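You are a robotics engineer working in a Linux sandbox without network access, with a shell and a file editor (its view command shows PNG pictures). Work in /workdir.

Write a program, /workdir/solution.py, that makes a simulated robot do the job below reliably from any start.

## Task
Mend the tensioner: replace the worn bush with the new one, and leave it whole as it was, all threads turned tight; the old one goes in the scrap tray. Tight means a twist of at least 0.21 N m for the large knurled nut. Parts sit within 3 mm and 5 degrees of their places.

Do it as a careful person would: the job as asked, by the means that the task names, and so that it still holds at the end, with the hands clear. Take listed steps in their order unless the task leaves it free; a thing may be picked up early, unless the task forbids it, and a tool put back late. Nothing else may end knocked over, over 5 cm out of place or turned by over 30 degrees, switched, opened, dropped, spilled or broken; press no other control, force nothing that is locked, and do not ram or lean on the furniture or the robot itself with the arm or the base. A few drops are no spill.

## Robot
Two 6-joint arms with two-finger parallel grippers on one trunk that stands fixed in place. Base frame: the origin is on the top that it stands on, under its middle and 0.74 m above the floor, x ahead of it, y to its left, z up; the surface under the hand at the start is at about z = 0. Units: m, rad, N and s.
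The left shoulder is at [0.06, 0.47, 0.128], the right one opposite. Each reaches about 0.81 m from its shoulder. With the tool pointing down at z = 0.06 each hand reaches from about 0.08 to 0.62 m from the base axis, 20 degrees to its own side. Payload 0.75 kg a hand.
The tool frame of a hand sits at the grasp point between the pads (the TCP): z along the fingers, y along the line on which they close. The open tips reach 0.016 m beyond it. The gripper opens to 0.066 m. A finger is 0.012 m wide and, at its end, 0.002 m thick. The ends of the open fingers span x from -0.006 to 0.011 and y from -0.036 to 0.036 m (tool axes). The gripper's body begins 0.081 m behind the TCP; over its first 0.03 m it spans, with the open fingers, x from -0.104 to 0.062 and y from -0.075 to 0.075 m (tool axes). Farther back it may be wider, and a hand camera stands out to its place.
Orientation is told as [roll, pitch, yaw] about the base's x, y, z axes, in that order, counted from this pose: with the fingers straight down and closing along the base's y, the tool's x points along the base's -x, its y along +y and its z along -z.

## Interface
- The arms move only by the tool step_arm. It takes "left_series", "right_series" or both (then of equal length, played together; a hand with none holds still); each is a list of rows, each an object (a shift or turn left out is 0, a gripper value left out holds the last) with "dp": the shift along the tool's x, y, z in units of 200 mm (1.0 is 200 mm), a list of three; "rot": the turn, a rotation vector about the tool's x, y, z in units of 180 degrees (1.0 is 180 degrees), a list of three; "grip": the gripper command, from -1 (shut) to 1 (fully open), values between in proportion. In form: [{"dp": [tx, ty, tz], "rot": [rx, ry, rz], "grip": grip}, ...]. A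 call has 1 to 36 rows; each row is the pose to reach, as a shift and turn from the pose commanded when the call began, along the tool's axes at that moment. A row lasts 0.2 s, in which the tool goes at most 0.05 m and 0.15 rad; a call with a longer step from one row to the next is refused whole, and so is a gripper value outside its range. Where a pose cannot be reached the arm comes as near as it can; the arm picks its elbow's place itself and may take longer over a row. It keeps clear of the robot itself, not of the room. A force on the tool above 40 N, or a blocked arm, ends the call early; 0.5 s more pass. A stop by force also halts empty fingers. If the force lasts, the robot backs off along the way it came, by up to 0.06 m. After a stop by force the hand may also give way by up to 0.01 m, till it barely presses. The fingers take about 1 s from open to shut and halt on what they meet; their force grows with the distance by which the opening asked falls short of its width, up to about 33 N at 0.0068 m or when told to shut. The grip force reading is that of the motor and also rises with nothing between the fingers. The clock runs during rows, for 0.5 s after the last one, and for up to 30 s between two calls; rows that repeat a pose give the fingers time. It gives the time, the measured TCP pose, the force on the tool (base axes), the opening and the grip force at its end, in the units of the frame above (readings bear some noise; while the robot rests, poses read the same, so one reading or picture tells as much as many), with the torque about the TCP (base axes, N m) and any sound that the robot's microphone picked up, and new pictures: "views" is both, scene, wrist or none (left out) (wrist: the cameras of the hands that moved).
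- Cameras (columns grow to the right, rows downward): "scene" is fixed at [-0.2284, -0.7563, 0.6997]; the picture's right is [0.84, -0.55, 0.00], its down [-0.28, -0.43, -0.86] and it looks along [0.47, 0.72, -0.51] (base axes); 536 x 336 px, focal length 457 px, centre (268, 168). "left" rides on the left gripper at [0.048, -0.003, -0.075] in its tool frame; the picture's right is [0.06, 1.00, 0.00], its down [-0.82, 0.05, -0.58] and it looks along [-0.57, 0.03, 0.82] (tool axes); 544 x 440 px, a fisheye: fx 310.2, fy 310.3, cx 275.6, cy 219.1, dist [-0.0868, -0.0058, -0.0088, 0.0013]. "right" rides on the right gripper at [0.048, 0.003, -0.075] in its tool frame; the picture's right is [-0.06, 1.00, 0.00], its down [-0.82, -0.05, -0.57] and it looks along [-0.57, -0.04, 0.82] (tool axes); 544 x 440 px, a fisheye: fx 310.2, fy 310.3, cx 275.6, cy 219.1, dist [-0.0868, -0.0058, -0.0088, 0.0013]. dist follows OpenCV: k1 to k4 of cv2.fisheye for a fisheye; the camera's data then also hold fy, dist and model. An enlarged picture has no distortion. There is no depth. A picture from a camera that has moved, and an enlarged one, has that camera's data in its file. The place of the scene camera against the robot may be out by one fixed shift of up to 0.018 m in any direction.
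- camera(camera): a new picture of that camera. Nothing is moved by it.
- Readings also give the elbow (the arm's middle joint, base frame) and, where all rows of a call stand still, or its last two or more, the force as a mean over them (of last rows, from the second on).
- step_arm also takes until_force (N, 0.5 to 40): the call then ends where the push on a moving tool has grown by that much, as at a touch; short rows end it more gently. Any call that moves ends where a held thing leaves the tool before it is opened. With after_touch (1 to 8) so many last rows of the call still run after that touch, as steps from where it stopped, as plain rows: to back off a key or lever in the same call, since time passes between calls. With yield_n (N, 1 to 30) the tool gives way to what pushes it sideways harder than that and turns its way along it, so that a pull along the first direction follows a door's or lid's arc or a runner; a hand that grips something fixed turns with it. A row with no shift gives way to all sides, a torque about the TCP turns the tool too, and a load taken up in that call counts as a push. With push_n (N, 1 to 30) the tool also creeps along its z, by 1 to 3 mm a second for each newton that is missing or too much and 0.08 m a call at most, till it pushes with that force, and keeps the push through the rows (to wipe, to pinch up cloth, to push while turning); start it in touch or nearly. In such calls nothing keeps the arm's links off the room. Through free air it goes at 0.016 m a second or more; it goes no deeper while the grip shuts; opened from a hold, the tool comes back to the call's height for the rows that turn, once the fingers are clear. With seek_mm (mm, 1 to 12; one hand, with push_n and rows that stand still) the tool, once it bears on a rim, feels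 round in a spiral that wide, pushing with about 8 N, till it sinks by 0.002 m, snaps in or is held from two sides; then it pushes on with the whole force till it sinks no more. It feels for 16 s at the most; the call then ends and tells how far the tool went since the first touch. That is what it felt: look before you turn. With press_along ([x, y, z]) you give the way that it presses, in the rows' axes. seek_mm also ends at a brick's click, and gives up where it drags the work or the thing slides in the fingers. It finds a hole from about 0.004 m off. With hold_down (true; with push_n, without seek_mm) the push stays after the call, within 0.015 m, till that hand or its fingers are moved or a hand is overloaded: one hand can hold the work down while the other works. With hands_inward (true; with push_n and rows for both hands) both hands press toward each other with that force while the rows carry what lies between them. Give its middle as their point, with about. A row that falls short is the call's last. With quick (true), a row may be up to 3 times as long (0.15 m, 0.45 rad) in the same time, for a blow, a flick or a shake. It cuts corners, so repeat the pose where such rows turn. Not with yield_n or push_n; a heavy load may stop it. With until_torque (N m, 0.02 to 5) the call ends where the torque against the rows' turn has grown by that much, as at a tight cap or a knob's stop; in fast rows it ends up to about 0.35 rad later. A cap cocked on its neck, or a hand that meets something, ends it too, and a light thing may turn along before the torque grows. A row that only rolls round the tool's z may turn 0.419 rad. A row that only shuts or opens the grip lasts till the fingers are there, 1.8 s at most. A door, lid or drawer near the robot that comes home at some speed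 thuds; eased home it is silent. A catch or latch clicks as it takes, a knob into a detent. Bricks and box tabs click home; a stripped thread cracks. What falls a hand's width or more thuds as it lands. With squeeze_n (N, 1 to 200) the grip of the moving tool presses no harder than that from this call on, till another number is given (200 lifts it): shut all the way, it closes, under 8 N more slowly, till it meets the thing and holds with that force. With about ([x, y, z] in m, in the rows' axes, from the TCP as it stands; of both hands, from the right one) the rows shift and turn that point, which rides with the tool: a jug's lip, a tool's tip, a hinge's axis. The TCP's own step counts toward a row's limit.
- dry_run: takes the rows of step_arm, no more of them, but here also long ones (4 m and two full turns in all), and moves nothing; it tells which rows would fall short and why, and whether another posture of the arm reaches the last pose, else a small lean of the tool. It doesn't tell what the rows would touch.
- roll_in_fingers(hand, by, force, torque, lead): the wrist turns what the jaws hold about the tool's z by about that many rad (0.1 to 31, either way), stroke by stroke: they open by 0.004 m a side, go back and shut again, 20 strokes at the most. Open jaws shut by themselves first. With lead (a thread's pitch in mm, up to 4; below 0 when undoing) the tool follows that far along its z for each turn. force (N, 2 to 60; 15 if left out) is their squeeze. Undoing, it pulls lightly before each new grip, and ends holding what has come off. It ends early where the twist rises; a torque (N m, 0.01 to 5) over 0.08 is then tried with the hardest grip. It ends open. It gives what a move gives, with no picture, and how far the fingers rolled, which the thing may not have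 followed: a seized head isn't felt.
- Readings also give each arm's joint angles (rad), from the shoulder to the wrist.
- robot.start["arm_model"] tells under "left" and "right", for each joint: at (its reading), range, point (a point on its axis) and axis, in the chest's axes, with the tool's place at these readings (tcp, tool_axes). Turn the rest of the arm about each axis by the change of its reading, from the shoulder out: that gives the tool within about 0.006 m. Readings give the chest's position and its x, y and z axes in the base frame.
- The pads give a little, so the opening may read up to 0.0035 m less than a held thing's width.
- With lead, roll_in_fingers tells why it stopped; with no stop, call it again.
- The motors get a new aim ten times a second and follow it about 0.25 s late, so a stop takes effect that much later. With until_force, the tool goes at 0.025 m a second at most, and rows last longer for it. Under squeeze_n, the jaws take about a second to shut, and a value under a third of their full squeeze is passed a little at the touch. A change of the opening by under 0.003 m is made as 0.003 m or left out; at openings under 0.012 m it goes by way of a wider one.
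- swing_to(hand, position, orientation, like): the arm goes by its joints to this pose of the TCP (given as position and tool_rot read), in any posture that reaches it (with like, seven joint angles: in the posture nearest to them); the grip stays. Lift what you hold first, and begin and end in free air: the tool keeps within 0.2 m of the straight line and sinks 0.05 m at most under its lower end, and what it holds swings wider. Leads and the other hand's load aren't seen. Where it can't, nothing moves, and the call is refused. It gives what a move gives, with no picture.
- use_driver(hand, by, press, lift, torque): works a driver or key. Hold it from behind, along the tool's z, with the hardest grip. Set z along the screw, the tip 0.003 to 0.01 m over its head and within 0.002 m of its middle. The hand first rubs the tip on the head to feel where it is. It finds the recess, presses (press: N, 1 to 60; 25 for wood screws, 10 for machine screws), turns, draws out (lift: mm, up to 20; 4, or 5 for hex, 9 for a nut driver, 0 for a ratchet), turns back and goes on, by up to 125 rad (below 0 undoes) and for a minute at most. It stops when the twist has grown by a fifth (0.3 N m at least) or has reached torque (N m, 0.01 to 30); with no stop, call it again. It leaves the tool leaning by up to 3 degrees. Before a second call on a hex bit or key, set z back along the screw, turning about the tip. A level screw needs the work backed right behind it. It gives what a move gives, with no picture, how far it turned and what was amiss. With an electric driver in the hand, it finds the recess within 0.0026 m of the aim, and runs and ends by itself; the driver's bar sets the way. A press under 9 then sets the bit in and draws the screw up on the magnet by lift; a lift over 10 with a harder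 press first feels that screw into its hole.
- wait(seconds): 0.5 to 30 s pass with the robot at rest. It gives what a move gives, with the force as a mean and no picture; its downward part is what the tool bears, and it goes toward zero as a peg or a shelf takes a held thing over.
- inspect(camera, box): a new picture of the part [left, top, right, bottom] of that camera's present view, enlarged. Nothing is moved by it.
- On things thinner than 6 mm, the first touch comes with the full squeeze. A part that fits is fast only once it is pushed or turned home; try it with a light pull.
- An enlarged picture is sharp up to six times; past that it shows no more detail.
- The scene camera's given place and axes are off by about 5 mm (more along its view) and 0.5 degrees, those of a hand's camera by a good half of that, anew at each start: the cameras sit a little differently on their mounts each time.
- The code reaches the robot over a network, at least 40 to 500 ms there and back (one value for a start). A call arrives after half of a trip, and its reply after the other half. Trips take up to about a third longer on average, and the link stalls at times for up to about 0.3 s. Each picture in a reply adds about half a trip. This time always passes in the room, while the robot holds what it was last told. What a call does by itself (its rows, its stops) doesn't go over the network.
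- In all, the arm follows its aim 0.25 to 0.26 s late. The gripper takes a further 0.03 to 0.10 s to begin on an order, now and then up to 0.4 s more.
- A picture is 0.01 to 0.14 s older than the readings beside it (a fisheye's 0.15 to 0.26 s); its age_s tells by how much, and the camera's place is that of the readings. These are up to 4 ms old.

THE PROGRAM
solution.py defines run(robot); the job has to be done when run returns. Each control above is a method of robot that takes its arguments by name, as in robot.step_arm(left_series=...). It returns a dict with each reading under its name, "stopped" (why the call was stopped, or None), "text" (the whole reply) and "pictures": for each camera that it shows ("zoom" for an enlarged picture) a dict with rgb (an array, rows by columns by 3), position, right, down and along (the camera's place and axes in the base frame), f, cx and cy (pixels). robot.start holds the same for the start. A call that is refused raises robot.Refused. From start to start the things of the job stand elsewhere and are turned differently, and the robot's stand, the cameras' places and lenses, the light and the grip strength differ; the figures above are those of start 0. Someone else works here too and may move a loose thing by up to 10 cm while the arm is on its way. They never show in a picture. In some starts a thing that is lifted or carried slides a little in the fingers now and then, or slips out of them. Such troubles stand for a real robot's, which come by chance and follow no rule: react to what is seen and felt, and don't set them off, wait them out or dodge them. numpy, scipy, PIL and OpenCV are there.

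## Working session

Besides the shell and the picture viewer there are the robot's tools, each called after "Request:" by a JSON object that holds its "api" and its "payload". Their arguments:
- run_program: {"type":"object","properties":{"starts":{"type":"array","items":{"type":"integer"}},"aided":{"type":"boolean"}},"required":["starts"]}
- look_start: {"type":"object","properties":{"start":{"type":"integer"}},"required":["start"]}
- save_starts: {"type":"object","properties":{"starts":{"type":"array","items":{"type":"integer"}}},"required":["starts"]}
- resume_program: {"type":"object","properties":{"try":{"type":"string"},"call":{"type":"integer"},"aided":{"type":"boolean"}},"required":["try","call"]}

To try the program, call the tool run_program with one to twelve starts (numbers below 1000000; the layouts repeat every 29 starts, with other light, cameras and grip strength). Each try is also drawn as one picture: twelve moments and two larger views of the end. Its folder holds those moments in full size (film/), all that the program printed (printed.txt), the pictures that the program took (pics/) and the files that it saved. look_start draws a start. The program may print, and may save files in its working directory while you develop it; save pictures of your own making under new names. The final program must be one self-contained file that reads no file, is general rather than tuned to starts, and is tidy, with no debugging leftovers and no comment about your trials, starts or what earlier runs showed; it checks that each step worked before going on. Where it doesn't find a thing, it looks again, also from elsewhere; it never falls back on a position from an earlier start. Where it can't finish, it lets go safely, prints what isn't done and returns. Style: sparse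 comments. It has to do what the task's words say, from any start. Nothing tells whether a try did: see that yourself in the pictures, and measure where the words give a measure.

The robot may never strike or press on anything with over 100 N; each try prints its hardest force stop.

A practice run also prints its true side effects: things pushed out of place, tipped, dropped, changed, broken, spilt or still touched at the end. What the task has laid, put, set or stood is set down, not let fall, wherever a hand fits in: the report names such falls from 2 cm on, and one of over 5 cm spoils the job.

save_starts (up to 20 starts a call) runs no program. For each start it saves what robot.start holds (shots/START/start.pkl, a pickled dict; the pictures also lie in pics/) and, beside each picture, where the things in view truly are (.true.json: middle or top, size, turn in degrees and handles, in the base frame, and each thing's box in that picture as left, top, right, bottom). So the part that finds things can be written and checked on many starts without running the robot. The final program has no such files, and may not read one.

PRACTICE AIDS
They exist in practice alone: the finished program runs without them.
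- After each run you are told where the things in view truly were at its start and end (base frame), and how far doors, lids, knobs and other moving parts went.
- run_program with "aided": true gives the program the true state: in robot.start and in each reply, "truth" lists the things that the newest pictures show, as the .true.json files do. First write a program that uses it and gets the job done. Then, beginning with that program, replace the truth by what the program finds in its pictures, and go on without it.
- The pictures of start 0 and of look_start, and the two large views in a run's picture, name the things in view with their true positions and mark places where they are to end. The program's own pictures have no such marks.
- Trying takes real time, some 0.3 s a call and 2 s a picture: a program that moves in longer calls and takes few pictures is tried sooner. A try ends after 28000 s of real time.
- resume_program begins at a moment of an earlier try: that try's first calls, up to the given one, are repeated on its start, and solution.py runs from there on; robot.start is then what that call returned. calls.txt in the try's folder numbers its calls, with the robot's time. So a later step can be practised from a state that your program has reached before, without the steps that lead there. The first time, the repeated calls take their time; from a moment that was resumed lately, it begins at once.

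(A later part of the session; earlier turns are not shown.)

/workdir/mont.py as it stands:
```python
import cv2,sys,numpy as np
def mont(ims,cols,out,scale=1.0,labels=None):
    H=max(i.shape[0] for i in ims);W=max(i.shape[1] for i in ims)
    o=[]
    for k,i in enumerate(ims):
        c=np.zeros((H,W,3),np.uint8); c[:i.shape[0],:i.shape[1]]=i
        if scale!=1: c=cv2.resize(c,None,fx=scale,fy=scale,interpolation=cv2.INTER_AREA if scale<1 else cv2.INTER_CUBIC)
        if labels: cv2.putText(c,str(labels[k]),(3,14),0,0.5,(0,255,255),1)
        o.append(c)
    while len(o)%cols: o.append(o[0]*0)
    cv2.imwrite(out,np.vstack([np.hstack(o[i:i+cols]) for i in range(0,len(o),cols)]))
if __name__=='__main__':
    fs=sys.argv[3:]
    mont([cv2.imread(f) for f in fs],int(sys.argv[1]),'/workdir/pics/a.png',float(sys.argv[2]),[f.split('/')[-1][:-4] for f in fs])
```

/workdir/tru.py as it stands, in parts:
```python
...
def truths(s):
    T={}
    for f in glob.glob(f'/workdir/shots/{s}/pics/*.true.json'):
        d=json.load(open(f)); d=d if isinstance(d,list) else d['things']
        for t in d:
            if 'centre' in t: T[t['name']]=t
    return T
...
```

```bash
cd /workdir && cat devrun.py dev.py mk.sh exp1.py; echo ======; sed -n '/^def run/,$p' runs/019_start14/solution.py; ls runs
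```

```text
import pickle
np.set_printoptions(precision=2,suppress=True,linewidth=200)
def dbg(*a): print(*a,file=open('dbg.txt','a'))
class Rec:
    def __init__(s,robot,base=None):
        s.r=robot; s.start=dict(base or {},**robot.start); s.Refused=robot.Refused
        if base: s.start['pictures']=base['pictures']
        s.log=[('start',{},s.start)]; s.last=dict(s.start); s.n=0; s.states={}; s.arms=[]; s.extra={}
    def __getattr__(s,n):
        def f(**k):
            s.keep(); r=getattr(s.r,n)(**k); s.log.append((n,k,r)); s.last.update(r); s.n+=1
            if r.get('stopped'): dbg('STOP',s.n,r['stopped'])
            return r
        return f
    def keep(s): s.states[s.n]=[(A.aim.copy(),A.trust) for A in s.arms],pickle.dumps(s.extra)
    def save(s,name='log.pkl'): s.keep(); pickle.dump(s.log,open(name,'wb')); pickle.dump(s.states,open('states.pkl','wb'))
def tr(rb,*names): return [(t['name'][-6:],t['centre'],t['yaw'],t['tilt']) for t in rb.last.get('truth',[]) if 'centre' in t and any(n in t['name'] for n in names)]
def st(A):
    r=A.robot.last
    return '%s #%d t%.0f p%s q%s w%.1f gf%s F%s T%s %s'%(A.side[0],A.robot.n,r['time_s'],np.round(A.p*1e3,1),A.q,A.width*1e3,r[A.side+'_grasp_force'],A.force,A.torque,r['text'].split('1.0]]')[-1].replace('\n',';')[:200])
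def resumed(robot,s,run=None,n=None,base=None):
    base=base or pickle.load(open('/workdir/shots/%d/start.pkl'%s,'rb')); rb=Rec(robot,base); now=rb.start; rb.start=base
    arms=[Arm(rb,h) for h in('left','right')]
    for A in arms: A.read(now); A.aim=A.q.copy()
    rb.arms=arms
    if run:
        S,x=pickle.load(open('/workdir/runs/%s/states.pkl'%run,'rb'))[n]; rb.extra.update(pickle.loads(x))
        for A,(aim,trust) in zip(arms,S): A.aim,A.trust=aim,trust
    return rb,*arms
import pickle,glob,sys,time
for _f in sorted(glob.glob('/workdir/src/*.py')): exec(compile(open(_f).read(),_f,'exec'))
from mont import mont
np.set_printoptions(precision=2,suppress=True,linewidth=200)
def rpy(r): return Rotation.from_euler('xyz',r).as_matrix()@np.diag([-1.,1,-1])
def draw(v,shape,R,p,gain=1.7,im=None,col=(0,255,0)):
    if im is None: im=np.clip(v.rgb[...,::-1]*gain,0,255).astype('u1').copy()
    for u in v.outline(shape,R,p)[2]: cv2.circle(im,tuple(np.round(u*16).astype(int)),10,col,-1,cv2.LINE_AA,4)
    return im
def pics(run,shift=None):
    """yield (index, view, hand R, hand p, width, reply, hand) for hand pictures in a log"""
    log=pickle.load(open(f'/workdir/runs/{run}/log.pkl','rb')); last=dict(log[0][2]); s=int(run.split('start')[1]); st=pickle.load(open(f'/workdir/shots/{s%29}/start.pkl','rb')) if s<29 else log[0][2]
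    SH={h:camera_shift(View(st['pictures'][h]),rpy(st[h+'_tool_rot']),np.array(st[h+'_position']),0.066) for h in('left','right')}
    for i,(n,k,r) in enumerate(log):
        if n=='note': continue
        if 'left_position' in r or 'right_position' in r: last.update(r)
        if n in('camera','inspect') and k['camera']!='scene':
            h=k['camera']; R=rpy(last[h+'_tool_rot']); p=np.array(last[h+'_position']); pic=r['pictures'].get('zoom') or r['pictures'][h]
            w=last[h+'_gripper_width']; cam=R.T@(np.array(pic['position'])-p)+SH[h]
            yield i,View(pic,R@SH[h],finger_cover(R,cam,w)),R,p,w,r,h
#!/bin/bash
cat src/*.py devrun.py ${1:-exp1.py} > solution.py
TW=0.25
def run(robot):
  rb,L,Rt=resumed(robot,14,'019_start14',35)
  try:
    p0=L.p.copy(); R0=L.R.copy(); q6=L.q[5]
    F=8; h=0
    for i in range(24):
        d=L.ik(L.p+UP*0.002,L.R,L.q)-L.q
        q=L.ik(p0+UP*h,R0,L.q); q[3:5]=L.q[3:5]
        a=q+d+np.sign(d)*[0,1,1,0,1,0]*SLACK+np.r_[L.J[:3,:3].T@UP*F,0,0,0]/STIFFNESS
        e=np.eye(6)[5]*TW*(-1)**i
        s=L.send(list(np.linspace(L.aim,a+e,6)[1:])); Rt.read(rb.last)
        h0,h=h,(L.p-p0)@UP
        dbg(F,'h%.1f'%(h*1e3),(L.p-p0-UP*h)*1e3,L.force,L.torque,np.degrees(turn_of(L.R@R0.T)),(L.aim-L.q)*1e3,L.width)
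        Rt.look(Rt.p+UP*0.02,0.04); dbg('     ',tr(rb,'worn','pulley'),Rt.force)
        if s or L.width<0.029: break
        if h-h0<0.003: F=min(F+2,32)
        if h>0.03: break
    Rt.look(); L.look(); rb.camera(camera='scene')
  finally: rb.save()
======
def run(robot):
  rb,L,Rt=resumed(robot,14)
  try:
    c=np.array([0.26,0.09,0]); site=rb.extra; site.update({'left':(EYE,c),'right':(EYE,c)})
    def see(A,parts):
        v=A.look(); R,p,sc=fit_tensioner(v,parts,*site[A.side]); site[A.side]=(R,p)
        dbg('see',A.side,rb.n,np.degrees(turn_of(R)),(p+R[:,2]*0.05-c-UP*0.05)*1e3,round(sc,2)); assert sc>0.33
    def at(A,x,Rw,**k):
        R,p=site[A.side]; ok=A.goto(p+R@x,R@Rw,**k); dbg('at',ok,(A.p-p-R@x)*1e3,np.degrees(turn_of(A.R@(R@Rw).T)),st(A)); assert ok
    TIP=np.array([0.0033,0,0.016])
    az=bearing(c-Rt.shoulder); back=-flat(az)
    TR=tool(az,np.radians(72)); xr=UP*0.0425-TR@TIP-back*0.003
    TL=tool(az); xl=UP*0.0512-TL@TIP
    L.goto(c+[0,0.03,0.15],L.R,tries=1); L.grip(0.046)
    q=L.ik(c+xl+[0,0.03,0.07],TL,np.r_[L.q[:5],2.3]); dbg(q); L.bend(q); dbg(st(L)); see(L,1)
    Rt.goto(c+back*0.2+UP*0.2,tool(az),tries=1)
    q=Rt.ik(c+xr+back*0.08+UP*0.08,TR,np.array([az,0.3,1.9,0,-0.6,0])); dbg(q); Rt.bend(q); dbg(st(Rt))
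    see(Rt,1); at(Rt,xr+back*0.06+UP*0.04,TR,tries=2); see(Rt,1)
    at(Rt,xr+back*0.035+UP*0.008,TR); see(Rt,1)
    at(Rt,xr+back*0.03,TR); at(Rt,xr,TR,step=0.01,tries=2); see(Rt,1); Rt.grip(0); dbg(st(Rt)); Rt.look()
    at(L,xl+[0,0,0.04],TL); see(L,1); at(L,xl+[0,0,0.015],TL); see(L,1)
    at(L,xl+[0,0,0.004],TL);at(L,xl,TL,tries=2); see(L,1); L.grip(0); dbg(st(L))
    Rt.look(Rt.p+UP*0.01,0.035); rb.camera(camera='scene')
    up=site['left'][0][:,2]; p0=L.p.copy(); R0=L.R.copy(); pr=Rt.p.copy(); Rr=Rt.R.copy()
    Rt.move(pr,Rr,free=False,push=-site['right'][0][:,2]*15); dbg(st(Rt))
    dbg('READY',rb.n)
    F=12
    for i in range(20):
        h=(L.p-p0)@up
        s=L.move(p0+up*(h+0.003),R0,free=False,push=up*F); Rt.read(rb.last); dbg(F,st(L),np.degrees(turn_of(L.R@R0.T))); dbg('     ',Rt.p*1e3,Rt.force)
        Rt.look(Rt.p+UP*0.02,0.04); dbg('     ',tr(rb,'worn','pulley'))
        if s or L.width<0.029: break
        if (L.p-p0)@up-h<0.002: F=min(F+4,44)
        if (L.p-p0)@up>0.03: break
    Rt.look(); L.look(); rb.camera(camera='scene')
  finally: rb.save()
002_start1
004_start14
005_start14
006_start1
006_start14
006_start18
006_start19
007_start14
008_start14
009_start14
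010_start14
011_start1
012_start14
013_start14
014_start14
015_start14
016_start14
017_start14
018_start14
019_start14
020_start14
021_start14
022_start14
023_start14
024_start14
```

```bash
cd /workdir && cat tru.py mont.py; python3 -c "
from tru import *
import json
for t in truths(14).items() if isinstance(truths(14),dict) else truths(14): print(t)
"; sed -n '/^def run/,$p' runs/008_start14/solution.py; sed -n '/^def run/,$p' runs/010_start14/solution.py; ls runs/024_start14 runs/024_start14/film
```

```text
import json,glob
def truths(s):
    T={}
    for f in glob.glob(f'/workdir/shots/{s}/pics/*.true.json'):
        d=json.load(open(f)); d=d if isinstance(d,list) else d['things']
        for t in d:
            if 'centre' in t: T[t['name']]=t
    return T
if __name__=='__main__':
  for s in range(29):
    T=truths(s); print(s,[ (n[:6],T[n]['centre'][:2],T[n]['yaw']) for n in ('jockey pulley','new bush','scrap tray','leaflet') if n in T])
import cv2,sys,numpy as np
def mont(ims,cols,out,scale=1.0,labels=None):
    H=max(i.shape[0] for i in ims);W=max(i.shape[1] for i in ims)
    o=[]
    for k,i in enumerate(ims):
        c=np.zeros((H,W,3),np.uint8); c[:i.shape[0],:i.shape[1]]=i
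        if scale!=1: c=cv2.resize(c,None,fx=scale,fy=scale,interpolation=cv2.INTER_AREA if scale<1 else cv2.INTER_CUBIC)
        if labels: cv2.putText(c,str(labels[k]),(3,14),0,0.5,(0,255,255),1)
        o.append(c)
    while len(o)%cols: o.append(o[0]*0)
    cv2.imwrite(out,np.vstack([np.hstack(o[i:i+cols]) for i in range(0,len(o),cols)]))
if __name__=='__main__':
    fs=sys.argv[3:]
    mont([cv2.imread(f) for f in fs],int(sys.argv[1]),'/workdir/pics/a.png',float(sys.argv[2]),[f.split('/')[-1][:-4] for f in fs])
('jockey pulley', {'name': 'jockey pulley', 'centre': [0.26, 0.09, 0.037], 'size': [0.058, 0.058, 0.026], 'yaw': -90.0, 'tilt': 0, 'foot_top_z': [0.024, 0.05], 'box': [31, -49, 124, 39]})
('new bush', {'name': 'new bush', 'centre': [0.161, 0.098, 0.017], 'size': [0.032, 0.032, 0.033], 'yaw': 56.0, 'tilt': 0, 'foot_top_z': [0.0, 0.033]})
('steel end collar', {'name': 'steel end collar', 'centre': [0.26, 0.09, 0.065], 'size': [0.03, 0.03, 0.01], 'yaw': -90.0, 'tilt': 0, 'foot_top_z': [0.06, 0.07], 'box': [51, -27, 86, 10]})
('large knurled nut', {'name': 'large knurled nut', 'centre': [0.26, 0.09, 0.077], 'size': [0.032, 0.032, 0.014], 'yaw': -90.0, 'tilt': 0, 'foot_top_z': [0.07, 0.084], 'box': [29, -35, 91, 26]})
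('worn bush', {'name': 'worn bush', 'centre': [0.26, 0.09, 0.043], 'size': [0.032, 0.032, 0.033], 'yaw': -90.0, 'tilt': 0, 'foot_top_z': [0.026, 0.059], 'box': [49, -30, 93, 14]})
('scrap tray', {'name': 'scrap tray', 'centre': [0.233, -0.179, 0.015], 'size': [0.13, 0.11, 0.03], 'yaw': -55.0, 'tilt': 0, 'foot_top_z': [0.0, 0.03]})
('leaflet', {'name': 'leaflet', 'centre': [0.518, 0.124, 0.133], 'size': [0.42, 0.193, 0.265], 'yaw': -78.0, 'tilt': 0, 'foot_top_z': [0.0, 0.265], 'box': [-2, 54, 274, 423]})
('axle grease tin', {'name': 'axle grease tin', 'centre': [0.65, 0.56, 0.035], 'size': [0.083, 0.083, 0.07], 'yaw': -5.0, 'tilt': 0, 'foot_top_z': [0.0, 0.07], 'box': [379, 250, 426, 324]})
def run(robot):
  rb=Rec(robot)
  try:
    T=truth(robot.start)
    c=np.array(T['jockey pulley']['centre']); c[2]=0
    A=Arm(rb,'left'); Y=rpy([0,0,-1.1])
    A.goto(c+[0,0,0.13],Y,tries=2)
    v=View(rb.camera(camera='left')['pictures']['left']); M=mount(v,'left')
    R,t,info,sc=tens(v,c,blocker(*M,0.066),lambda e:tens_model(e,PAR))
    Rt=R.T@M[0].T; pt=c-R.T@t-Rt@M[1]; dR=Rt@(v.R@M[0].T).T; dp=pt-A.p
    dbg('dp',dp*1e3,np.degrees(logm(dR)))
    def go(z,**k): return A.goto(c+[0,0,z]-dp,dR.T@Y,**k)
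    go(0.11,grip=0.4,tries=1); go(0.088,step=0.005,tries=1)
    roll(A,2.7)
    for i in range(16):
        r=grip(A,0,squeeze_n=30); dbg(i,'shut',st(A,r))
        r=roll(A,-5.4); dbg(i,'roll',st(A,r))
        z=A.p[2]
        r=raw(A,[((0,0,-0.006*k),Z,None) for k in (1,2,3,3)]); dbg(i,'pull',st(A,r))
        p=rb.camera(camera='left'); dbg(tr(p,'nut'))
        if A.p[2]>z+0.006: break
        r=raw(A,[((0,0,0.0167*k/3),Z,None) for k in (1,2,3,3)])
        grip(A,0.044); r=roll(A,5.4); dbg(i,'back',st(A,r))
  finally: rb.save()
def run(robot):
  rb=resume(robot,14)
  try:
    c=np.array([0.26,0.09,0]); A=Arm(rb,'left'); Y=rpy([0,0,-1.1])
    dp=np.array([2.5,5.3,2.2])*1e-3; dR=rv(np.radians([1.25,1.6,1.7]))
    def go(p,yaw=-1.1,**k): return A.goto(np.array(p)-dp,dR.T@rpy([0,0,yaw]),**k)
    raw(A,[((0,0,-0.015),Z,None),((0,0,-0.03),Z,None)]); roll(A,A.q[5]); A.qc=A.q.copy()
    sc=[205,205,255,260]
    go(c+[0,0,0.135]); r=shots(rb,scene=sc); dbg(tr(r,'nut'))
    go(c+[0,0,0.115]); r=shots(rb); dbg(tr(r,'nut'))
    def put(spot,z,name):
        go(spot+[0,0,0.125],tries=1); go(spot+[0,0,z+0.012],tries=2); r=shots(rb); dbg('held',tr(r,name),A.p+dp)
        for i in range(8):
            z0=A.p[2]; r=raw(A,[((0,0,0.003),Z,None)]*2); dbg(st(A,r))
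        r=rb.camera(camera='left'); dbg('down',tr(r,name))
        r=grip(A,0.048); dbg(st(A,r)); A.seen[:]=True
        go(spot+[0,0,0.06],tries=1); r=shots(rb); dbg('put',tr(r,name)); go(spot+[0,0,0.125],tries=1)
    def take(z,name):
        go(c+[0,0,0.115]); r=shots(rb,scene=sc); go(c+[0,0,z],step=0.01,tries=2); shots(rb)
        r=grip(A,0,squeeze_n=30); dbg(st(A,r))
        for dz in (0.005,0.015,0.03,0.055):
            r=A.move(c+[0,0,z+dz]-dp,dR.T@Y,step=0.005,learn=False); dbg(st(A,r))
        r=shots(rb,scene=sc); dbg('up',tr(r,name,'pulley'))
    put(c+[0.02,0.13,0],0.018,'nut')
    take(0.0775,'collar'); put(c+[-0.06,0.15,0],0.0175,'collar')
    take(0.0675,'worn'); put(c+[-0.02,-0.1,0],0.0415,'worn')
    go(c+[0,0,0.115]); r=shots(rb,scene=sc)
  finally: rb.save()
runs/024_start14:
calls.txt
dbg.txt
film
film.png
log.pkl
pics
printed.txt
solution.py
states.pkl

runs/024_start14/film:
00_183s.png
01_183s.png
02_193s.png
03_193s.png
04_193s.png
05_193s.png
06_197s.png
07_197s.png
08_197s.png
09_197s.png
10_197s.png
11_197s.png
```

View /workdir/start0/pics/000_scene.png

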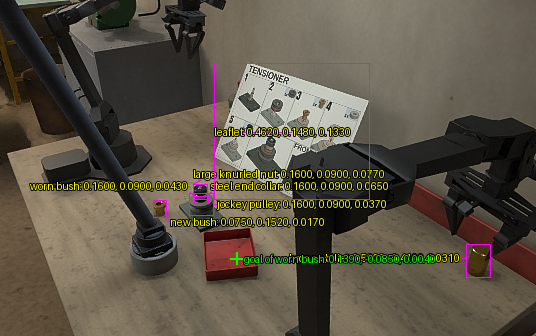

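```bash
cd /workdir && python3 -c "
from tru import *
import numpy as np
for s in range(29):
    T=truths(s)
    g=lambda n:np.array(T[n]['centre'][:2]) if n in T else np.array([np.nan]*2)
    c=g('jockey pulley');b=g('new bush');t=g('scrap tray');l=g('leaflet')
    n=np.linalg.norm
    print(s,'c',c,'Lc %.2f Rc %.2f'%(n(c-[.06,.47]),n(c-[.06,-.47])),'b',b,'Lb %.2f Rb %.2f bc %.2f bt %.2f'%(n(b-[.06,.47]),n(b-[.06,-.47]),n(b-c),n(b-t)),'t',t,T.get('scrap tray',{}).get('yaw'),'Lt %.2f'%n(t-[.06,.47]),'l',l,T.get('leaflet',{}).get('yaw'))
"; python3 mont.py 4 0.8 runs/024_start14/film/{00,05,08,11}*.png; ls runs/024_start14/pics; tail -20 runs/024_start14/dbg.txt
```

```text
0 c [0.16 0.09] Lc 0.39 Rc 0.57 b [0.075 0.152] Lb 0.32 Rb 0.62 bc 0.11 bt nan t [nan nan] None Lt nan l [0.462 0.148] -77.0
1 c [0.26 0.09] Lc 0.43 Rc 0.59 b [0.364 0.068] Lb 0.50 Rb 0.62 bc 0.11 bt 0.22 t [ 0.298 -0.141] -80.0 Lt 0.66 l [0.569 0.176] -95.0
2 c [0.26 0.09] Lc 0.43 Rc 0.59 b [ 0.135 -0.063] Lb 0.54 Rb 0.41 bc 0.20 bt 0.22 t [ 0.278 -0.234] -118.0 Lt 0.74 l [0.516 0.009] -88.0
3 c [0.11 0.04] Lc 0.43 Rc 0.51 b [ 0.057 -0.079] Lb 0.55 Rb 0.39 bc 0.13 bt 0.21 t [ 0.177 -0.247] -55.0 Lt 0.73 l [ 0.432 -0.054] -78.0
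4 c [0.11 0.04] Lc 0.43 Rc 0.51 b [ 0.116 -0.085] Lb 0.56 Rb 0.39 bc 0.13 bt 0.15 t [ 0.052 -0.225] 135.0 Lt 0.70 l [ 0.385 -0.073] -107.0
5 c [0.26 0.09] Lc 0.43 Rc 0.59 b [ 0.285 -0.107] Lb 0.62 Rb 0.43 bc 0.20 bt 0.11 t [ 0.173 -0.105] -92.0 Lt 0.59 l [ 0.475 -0.005] -92.0
6 c [0.21 0.04] Lc 0.46 Rc 0.53 b [ 0.152 -0.078] Lb 0.56 Rb 0.40 bc 0.13 bt 0.20 t [ 0.352 -0.051] -100.0 Lt 0.60 l [0.549 0.035] -89.0
7 c [0.26 0.09] Lc 0.43 Rc 0.59 b [0.181 0.078] Lb 0.41 Rb 0.56 bc 0.08 bt 0.30 t [ 0.33  -0.186] -60.0 Lt 0.71 l [0.577 0.202] -76.0
8 c [0.26 0.09] Lc 0.43 Rc 0.59 b [0.14  0.011] Lb 0.47 Rb 0.49 bc 0.14 bt 0.25 t [ 0.274 -0.201] -120.0 Lt 0.70 l [0.505 0.047] -93.0
9 c [0.16 0.09] Lc 0.39 Rc 0.57 b [0.075 0.115] Lb 0.36 Rb 0.59 bc 0.09 bt 0.29 t [ 0.26  -0.106] -61.0 Lt 0.61 l [0.496 0.04 ] -96.0
10 c [0.26 0.04] Lc 0.47 Rc 0.55 b [0.375 0.028] Lb 0.54 Rb 0.59 bc 0.12 bt 0.30 t [ 0.246 -0.242] -97.0 Lt 0.74 l [0.52  0.094] -91.0
11 c [ 0.11 -0.01] Lc 0.48 Rc 0.46 b [ 0.059 -0.097] Lb 0.57 Rb 0.37 bc 0.10 bt nan t [nan nan] None Lt nan l [nan nan] None
12 c [ 0.26 -0.01] Lc 0.52 Rc 0.50 b [0.343 0.025] Lb 0.53 Rb 0.57 bc 0.09 bt 0.34 t [ 0.353 -0.314] -106.0 Lt 0.84 l [ 0.592 -0.023] -100.0
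13 c [0.11 0.09] Lc 0.38 Rc 0.56 b [0.19  0.052] Lb 0.44 Rb 0.54 bc 0.09 bt nan t [nan nan] None Lt nan l [0.337 0.061] -89.0
14 c [0.26 0.09] Lc 0.43 Rc 0.59 b [0.161 0.098] Lb 0.39 Rb 0.58 bc 0.10 bt 0.29 t [ 0.233 -0.179] -55.0 Lt 0.67 l [0.518 0.124] -78.0
15 c [0.21 0.09] Lc 0.41 Rc 0.58 b [0.294 0.091] Lb 0.45 Rb 0.61 bc 0.08 bt 0.20 t [ 0.299 -0.107] -75.0 Lt 0.62 l [0.459 0.218] -99.0
16 c [0.21 0.04] Lc 0.46 Rc 0.53 b [ 0.129 -0.014] Lb 0.49 Rb 0.46 bc 0.10 bt 0.27 t [ 0.337 -0.186] -86.0 Lt 0.71 l [ 0.542 -0.063] -97.0
17 c [0.21 0.04] Lc 0.46 Rc 0.53 b [ 0.193 -0.093] Lb 0.58 Rb 0.40 bc 0.13 bt 0.19 t [ 0.328 -0.223] -102.0 Lt 0.74 l [0.56  0.002] -93.0
18 c [0.26 0.09] Lc 0.43 Rc 0.59 b [0.171 0.081] Lb 0.40 Rb 0.56 bc 0.09 bt 0.28 t [ 0.325 -0.154] -92.0 Lt 0.68 l [0.571 0.076] -79.0
19 c [0.26 0.09] Lc 0.43 Rc 0.59 b [0.341 0.122] Lb 0.45 Rb 0.66 bc 0.09 bt 0.27 t [ 0.34  -0.149] -121.0 Lt 0.68 l [0.584 0.048] -88.0
20 c [0.16 0.09] Lc 0.39 Rc 0.57 b [0.275 0.074] Lb 0.45 Rb 0.58 bc 0.12 bt nan t [nan nan] None Lt nan l [0.426 0.08 ] -86.0
21 c [0.26 0.04] Lc 0.47 Rc 0.55 b [ 0.373 -0.011] Lb 0.57 Rb 0.56 bc 0.12 bt 0.29 t [ 0.223 -0.259] -53.0 Lt 0.75 l [ 0.556 -0.049] -104.0
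22 c [0.26 0.09] Lc 0.43 Rc 0.59 b [0.159 0.009] Lb 0.47 Rb 0.49 bc 0.13 bt 0.25 t [ 0.28  -0.209] -126.0 Lt 0.71 l [0.497 0.194] -78.0
23 c [0.21 0.04] Lc 0.46 Rc 0.53 b [ 0.264 -0.072] Lb 0.58 Rb 0.45 bc 0.12 bt 0.21 t [ 0.074 -0.158] -67.0 Lt 0.63 l [ 0.478 -0.073] -99.0
24 c [0.06 0.09] Lc 0.38 Rc 0.56 b [ 0.13  -0.027] Lb 0.50 Rb 0.45 bc 0.14 bt 0.15 t [ 0.115 -0.177] -72.0 Lt 0.65 l [0.399 0.038] -89.0
25 c [0.26 0.09] Lc 0.43 Rc 0.59 b [0.361 0.022] Lb 0.54 Rb 0.58 bc 0.12 bt 0.20 t [ 0.18  -0.073] -70.0 Lt 0.56 l [ 0.513 -0.047] -91.0
26 c [0.16 0.09] Lc 0.39 Rc 0.57 b [0.3   0.106] Lb 0.44 Rb 0.62 bc 0.14 bt 0.19 t [ 0.279 -0.08 ] 49.0 Lt 0.59 l [0.503 0.048] -87.0
27 c [0.26 0.09] Lc 0.43 Rc 0.59 b [ 0.218 -0.039] Lb 0.53 Rb 0.46 bc 0.14 bt 0.23 t [ 0.365 -0.216] -112.0 Lt 0.75 l [0.555 0.161] -82.0
28 c [0.31 0.04] Lc 0.50 Rc 0.57 b [ 0.179 -0.05 ] Lb 0.53 Rb 0.44 bc 0.16 bt 0.20 t [ 0.36  -0.124] 85.0 Lt 0.67 l [0.626 0.007] -86.0
193_zoom.json
193_zoom.png
195_zoom.json
195_zoom.png
197_zoom.json
197_zoom.png
199_zoom.json
199_zoom.png
202_zoom.json
202_zoom.png
204_zoom.json
204_zoom.png
206_zoom.json
206_zoom.png
207_right.json
207_right.png
208_left.json
208_left.png
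209_scene.json
209_scene.png
8 h1.4 [-0.77  0.29  0.  ] [ -1.    2.2 -10.1] [-0.22 -0.13 -0.16] [-0.25  0.45 13.35] [ -1.69 -26.48 -15.12   1.08  -1.41  14.58] 0.0312
      [('pulley', [0.26, 0.091, 0.037], -90.0, 0), ('n bush', [0.26, 0.09, 0.044], -76.0, 0)] [ 1.6  0.8 19.2]
10 h5.1 [ 0.28 -0.35  0.  ] [ -0.8   0.8 -16.4] [-0.2  -0.1   0.07] [  0.65  -0.43 -13.74] [ -0.49 -27.72 -12.13   0.42  -0.71 -10.84] 0.0312
      [('pulley', [0.26, 0.091, 0.037], -90.0, 0), ('n bush', [0.26, 0.09, 0.047], -103.0, 0)] [ 0.3  0.7 18.4]
10 h7.8 [-0.73  0.09  0.  ] [  0.   -1.3 -13.9] [-0.06 -0.05 -0.14] [-0.14  0.44 12.88] [ -2.02 -29.38 -13.36  -0.04  -4.62  22.47] 0.0312
      [('pulley', [0.26, 0.091, 0.037], -90.0, 0), ('n bush', [0.26, 0.09, 0.05], -76.0, 0)] [ 0.5 -1.3 18.4]
12 h11.3 [ 0.29 -0.37  0.  ] [  1.6  -2.9 -16.3] [-0.23 -0.11  0.1 ] [  0.54  -0.33 -13.69] [  0.7  -31.15 -15.24  -2.84   2.86  -9.37] 0.0312
      [('pulley', [0.26, 0.091, 0.037], -90.0, 0), ('n bush', [0.26, 0.09, 0.053], -103.0, 0)] [ 0.5  0.9 18.5]
12 h14.1 [-0.73 -0.55  0.  ] [  0.8  -2.7 -14.6] [-0.09 -0.02 -0.17] [-0.35  0.41 12.94] [ -2.4  -32.15 -16.3    2.08  -1.76  21.36] 0.0312
      [('pulley', [0.26, 0.09, 0.037], -90.0, 0), ('n bush', [0.26, 0.09, 0.057], -76.0, 1)] [ 0.3 -1.3 19.6]
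14 h18.8 [ 0.32 -1.08  0.  ] [  1.6  -1.5 -15.4] [-0.11 -0.14  0.  ] [  0.45  -0.52 -14.07] [ -0.76 -32.91 -15.68  -0.32  -1.32  -5.01] 0.0312
      [('pulley', [0.26, 0.09, 0.037], -90.0, 0), ('n bush', [0.26, 0.09, 0.061], -104.0, 1)] [ 0.7 -1.7 18.4]
14 h31.2 [-0.8  -3.27  0.  ] [-2.1  0.9 -6.2] [ 0.02  0.08 -0.05] [-1.52  0.13 13.52] [ -4.46 -19.16  -9.89  -1.95  -9.93   9.8 ] 0.0312
      [('pulley', [0.26, 0.09, 0.037], -89.0, 0), ('n bush', [0.26, 0.088, 0.074], -74.0, 6)] [ 1.   0.4 18.2]
```

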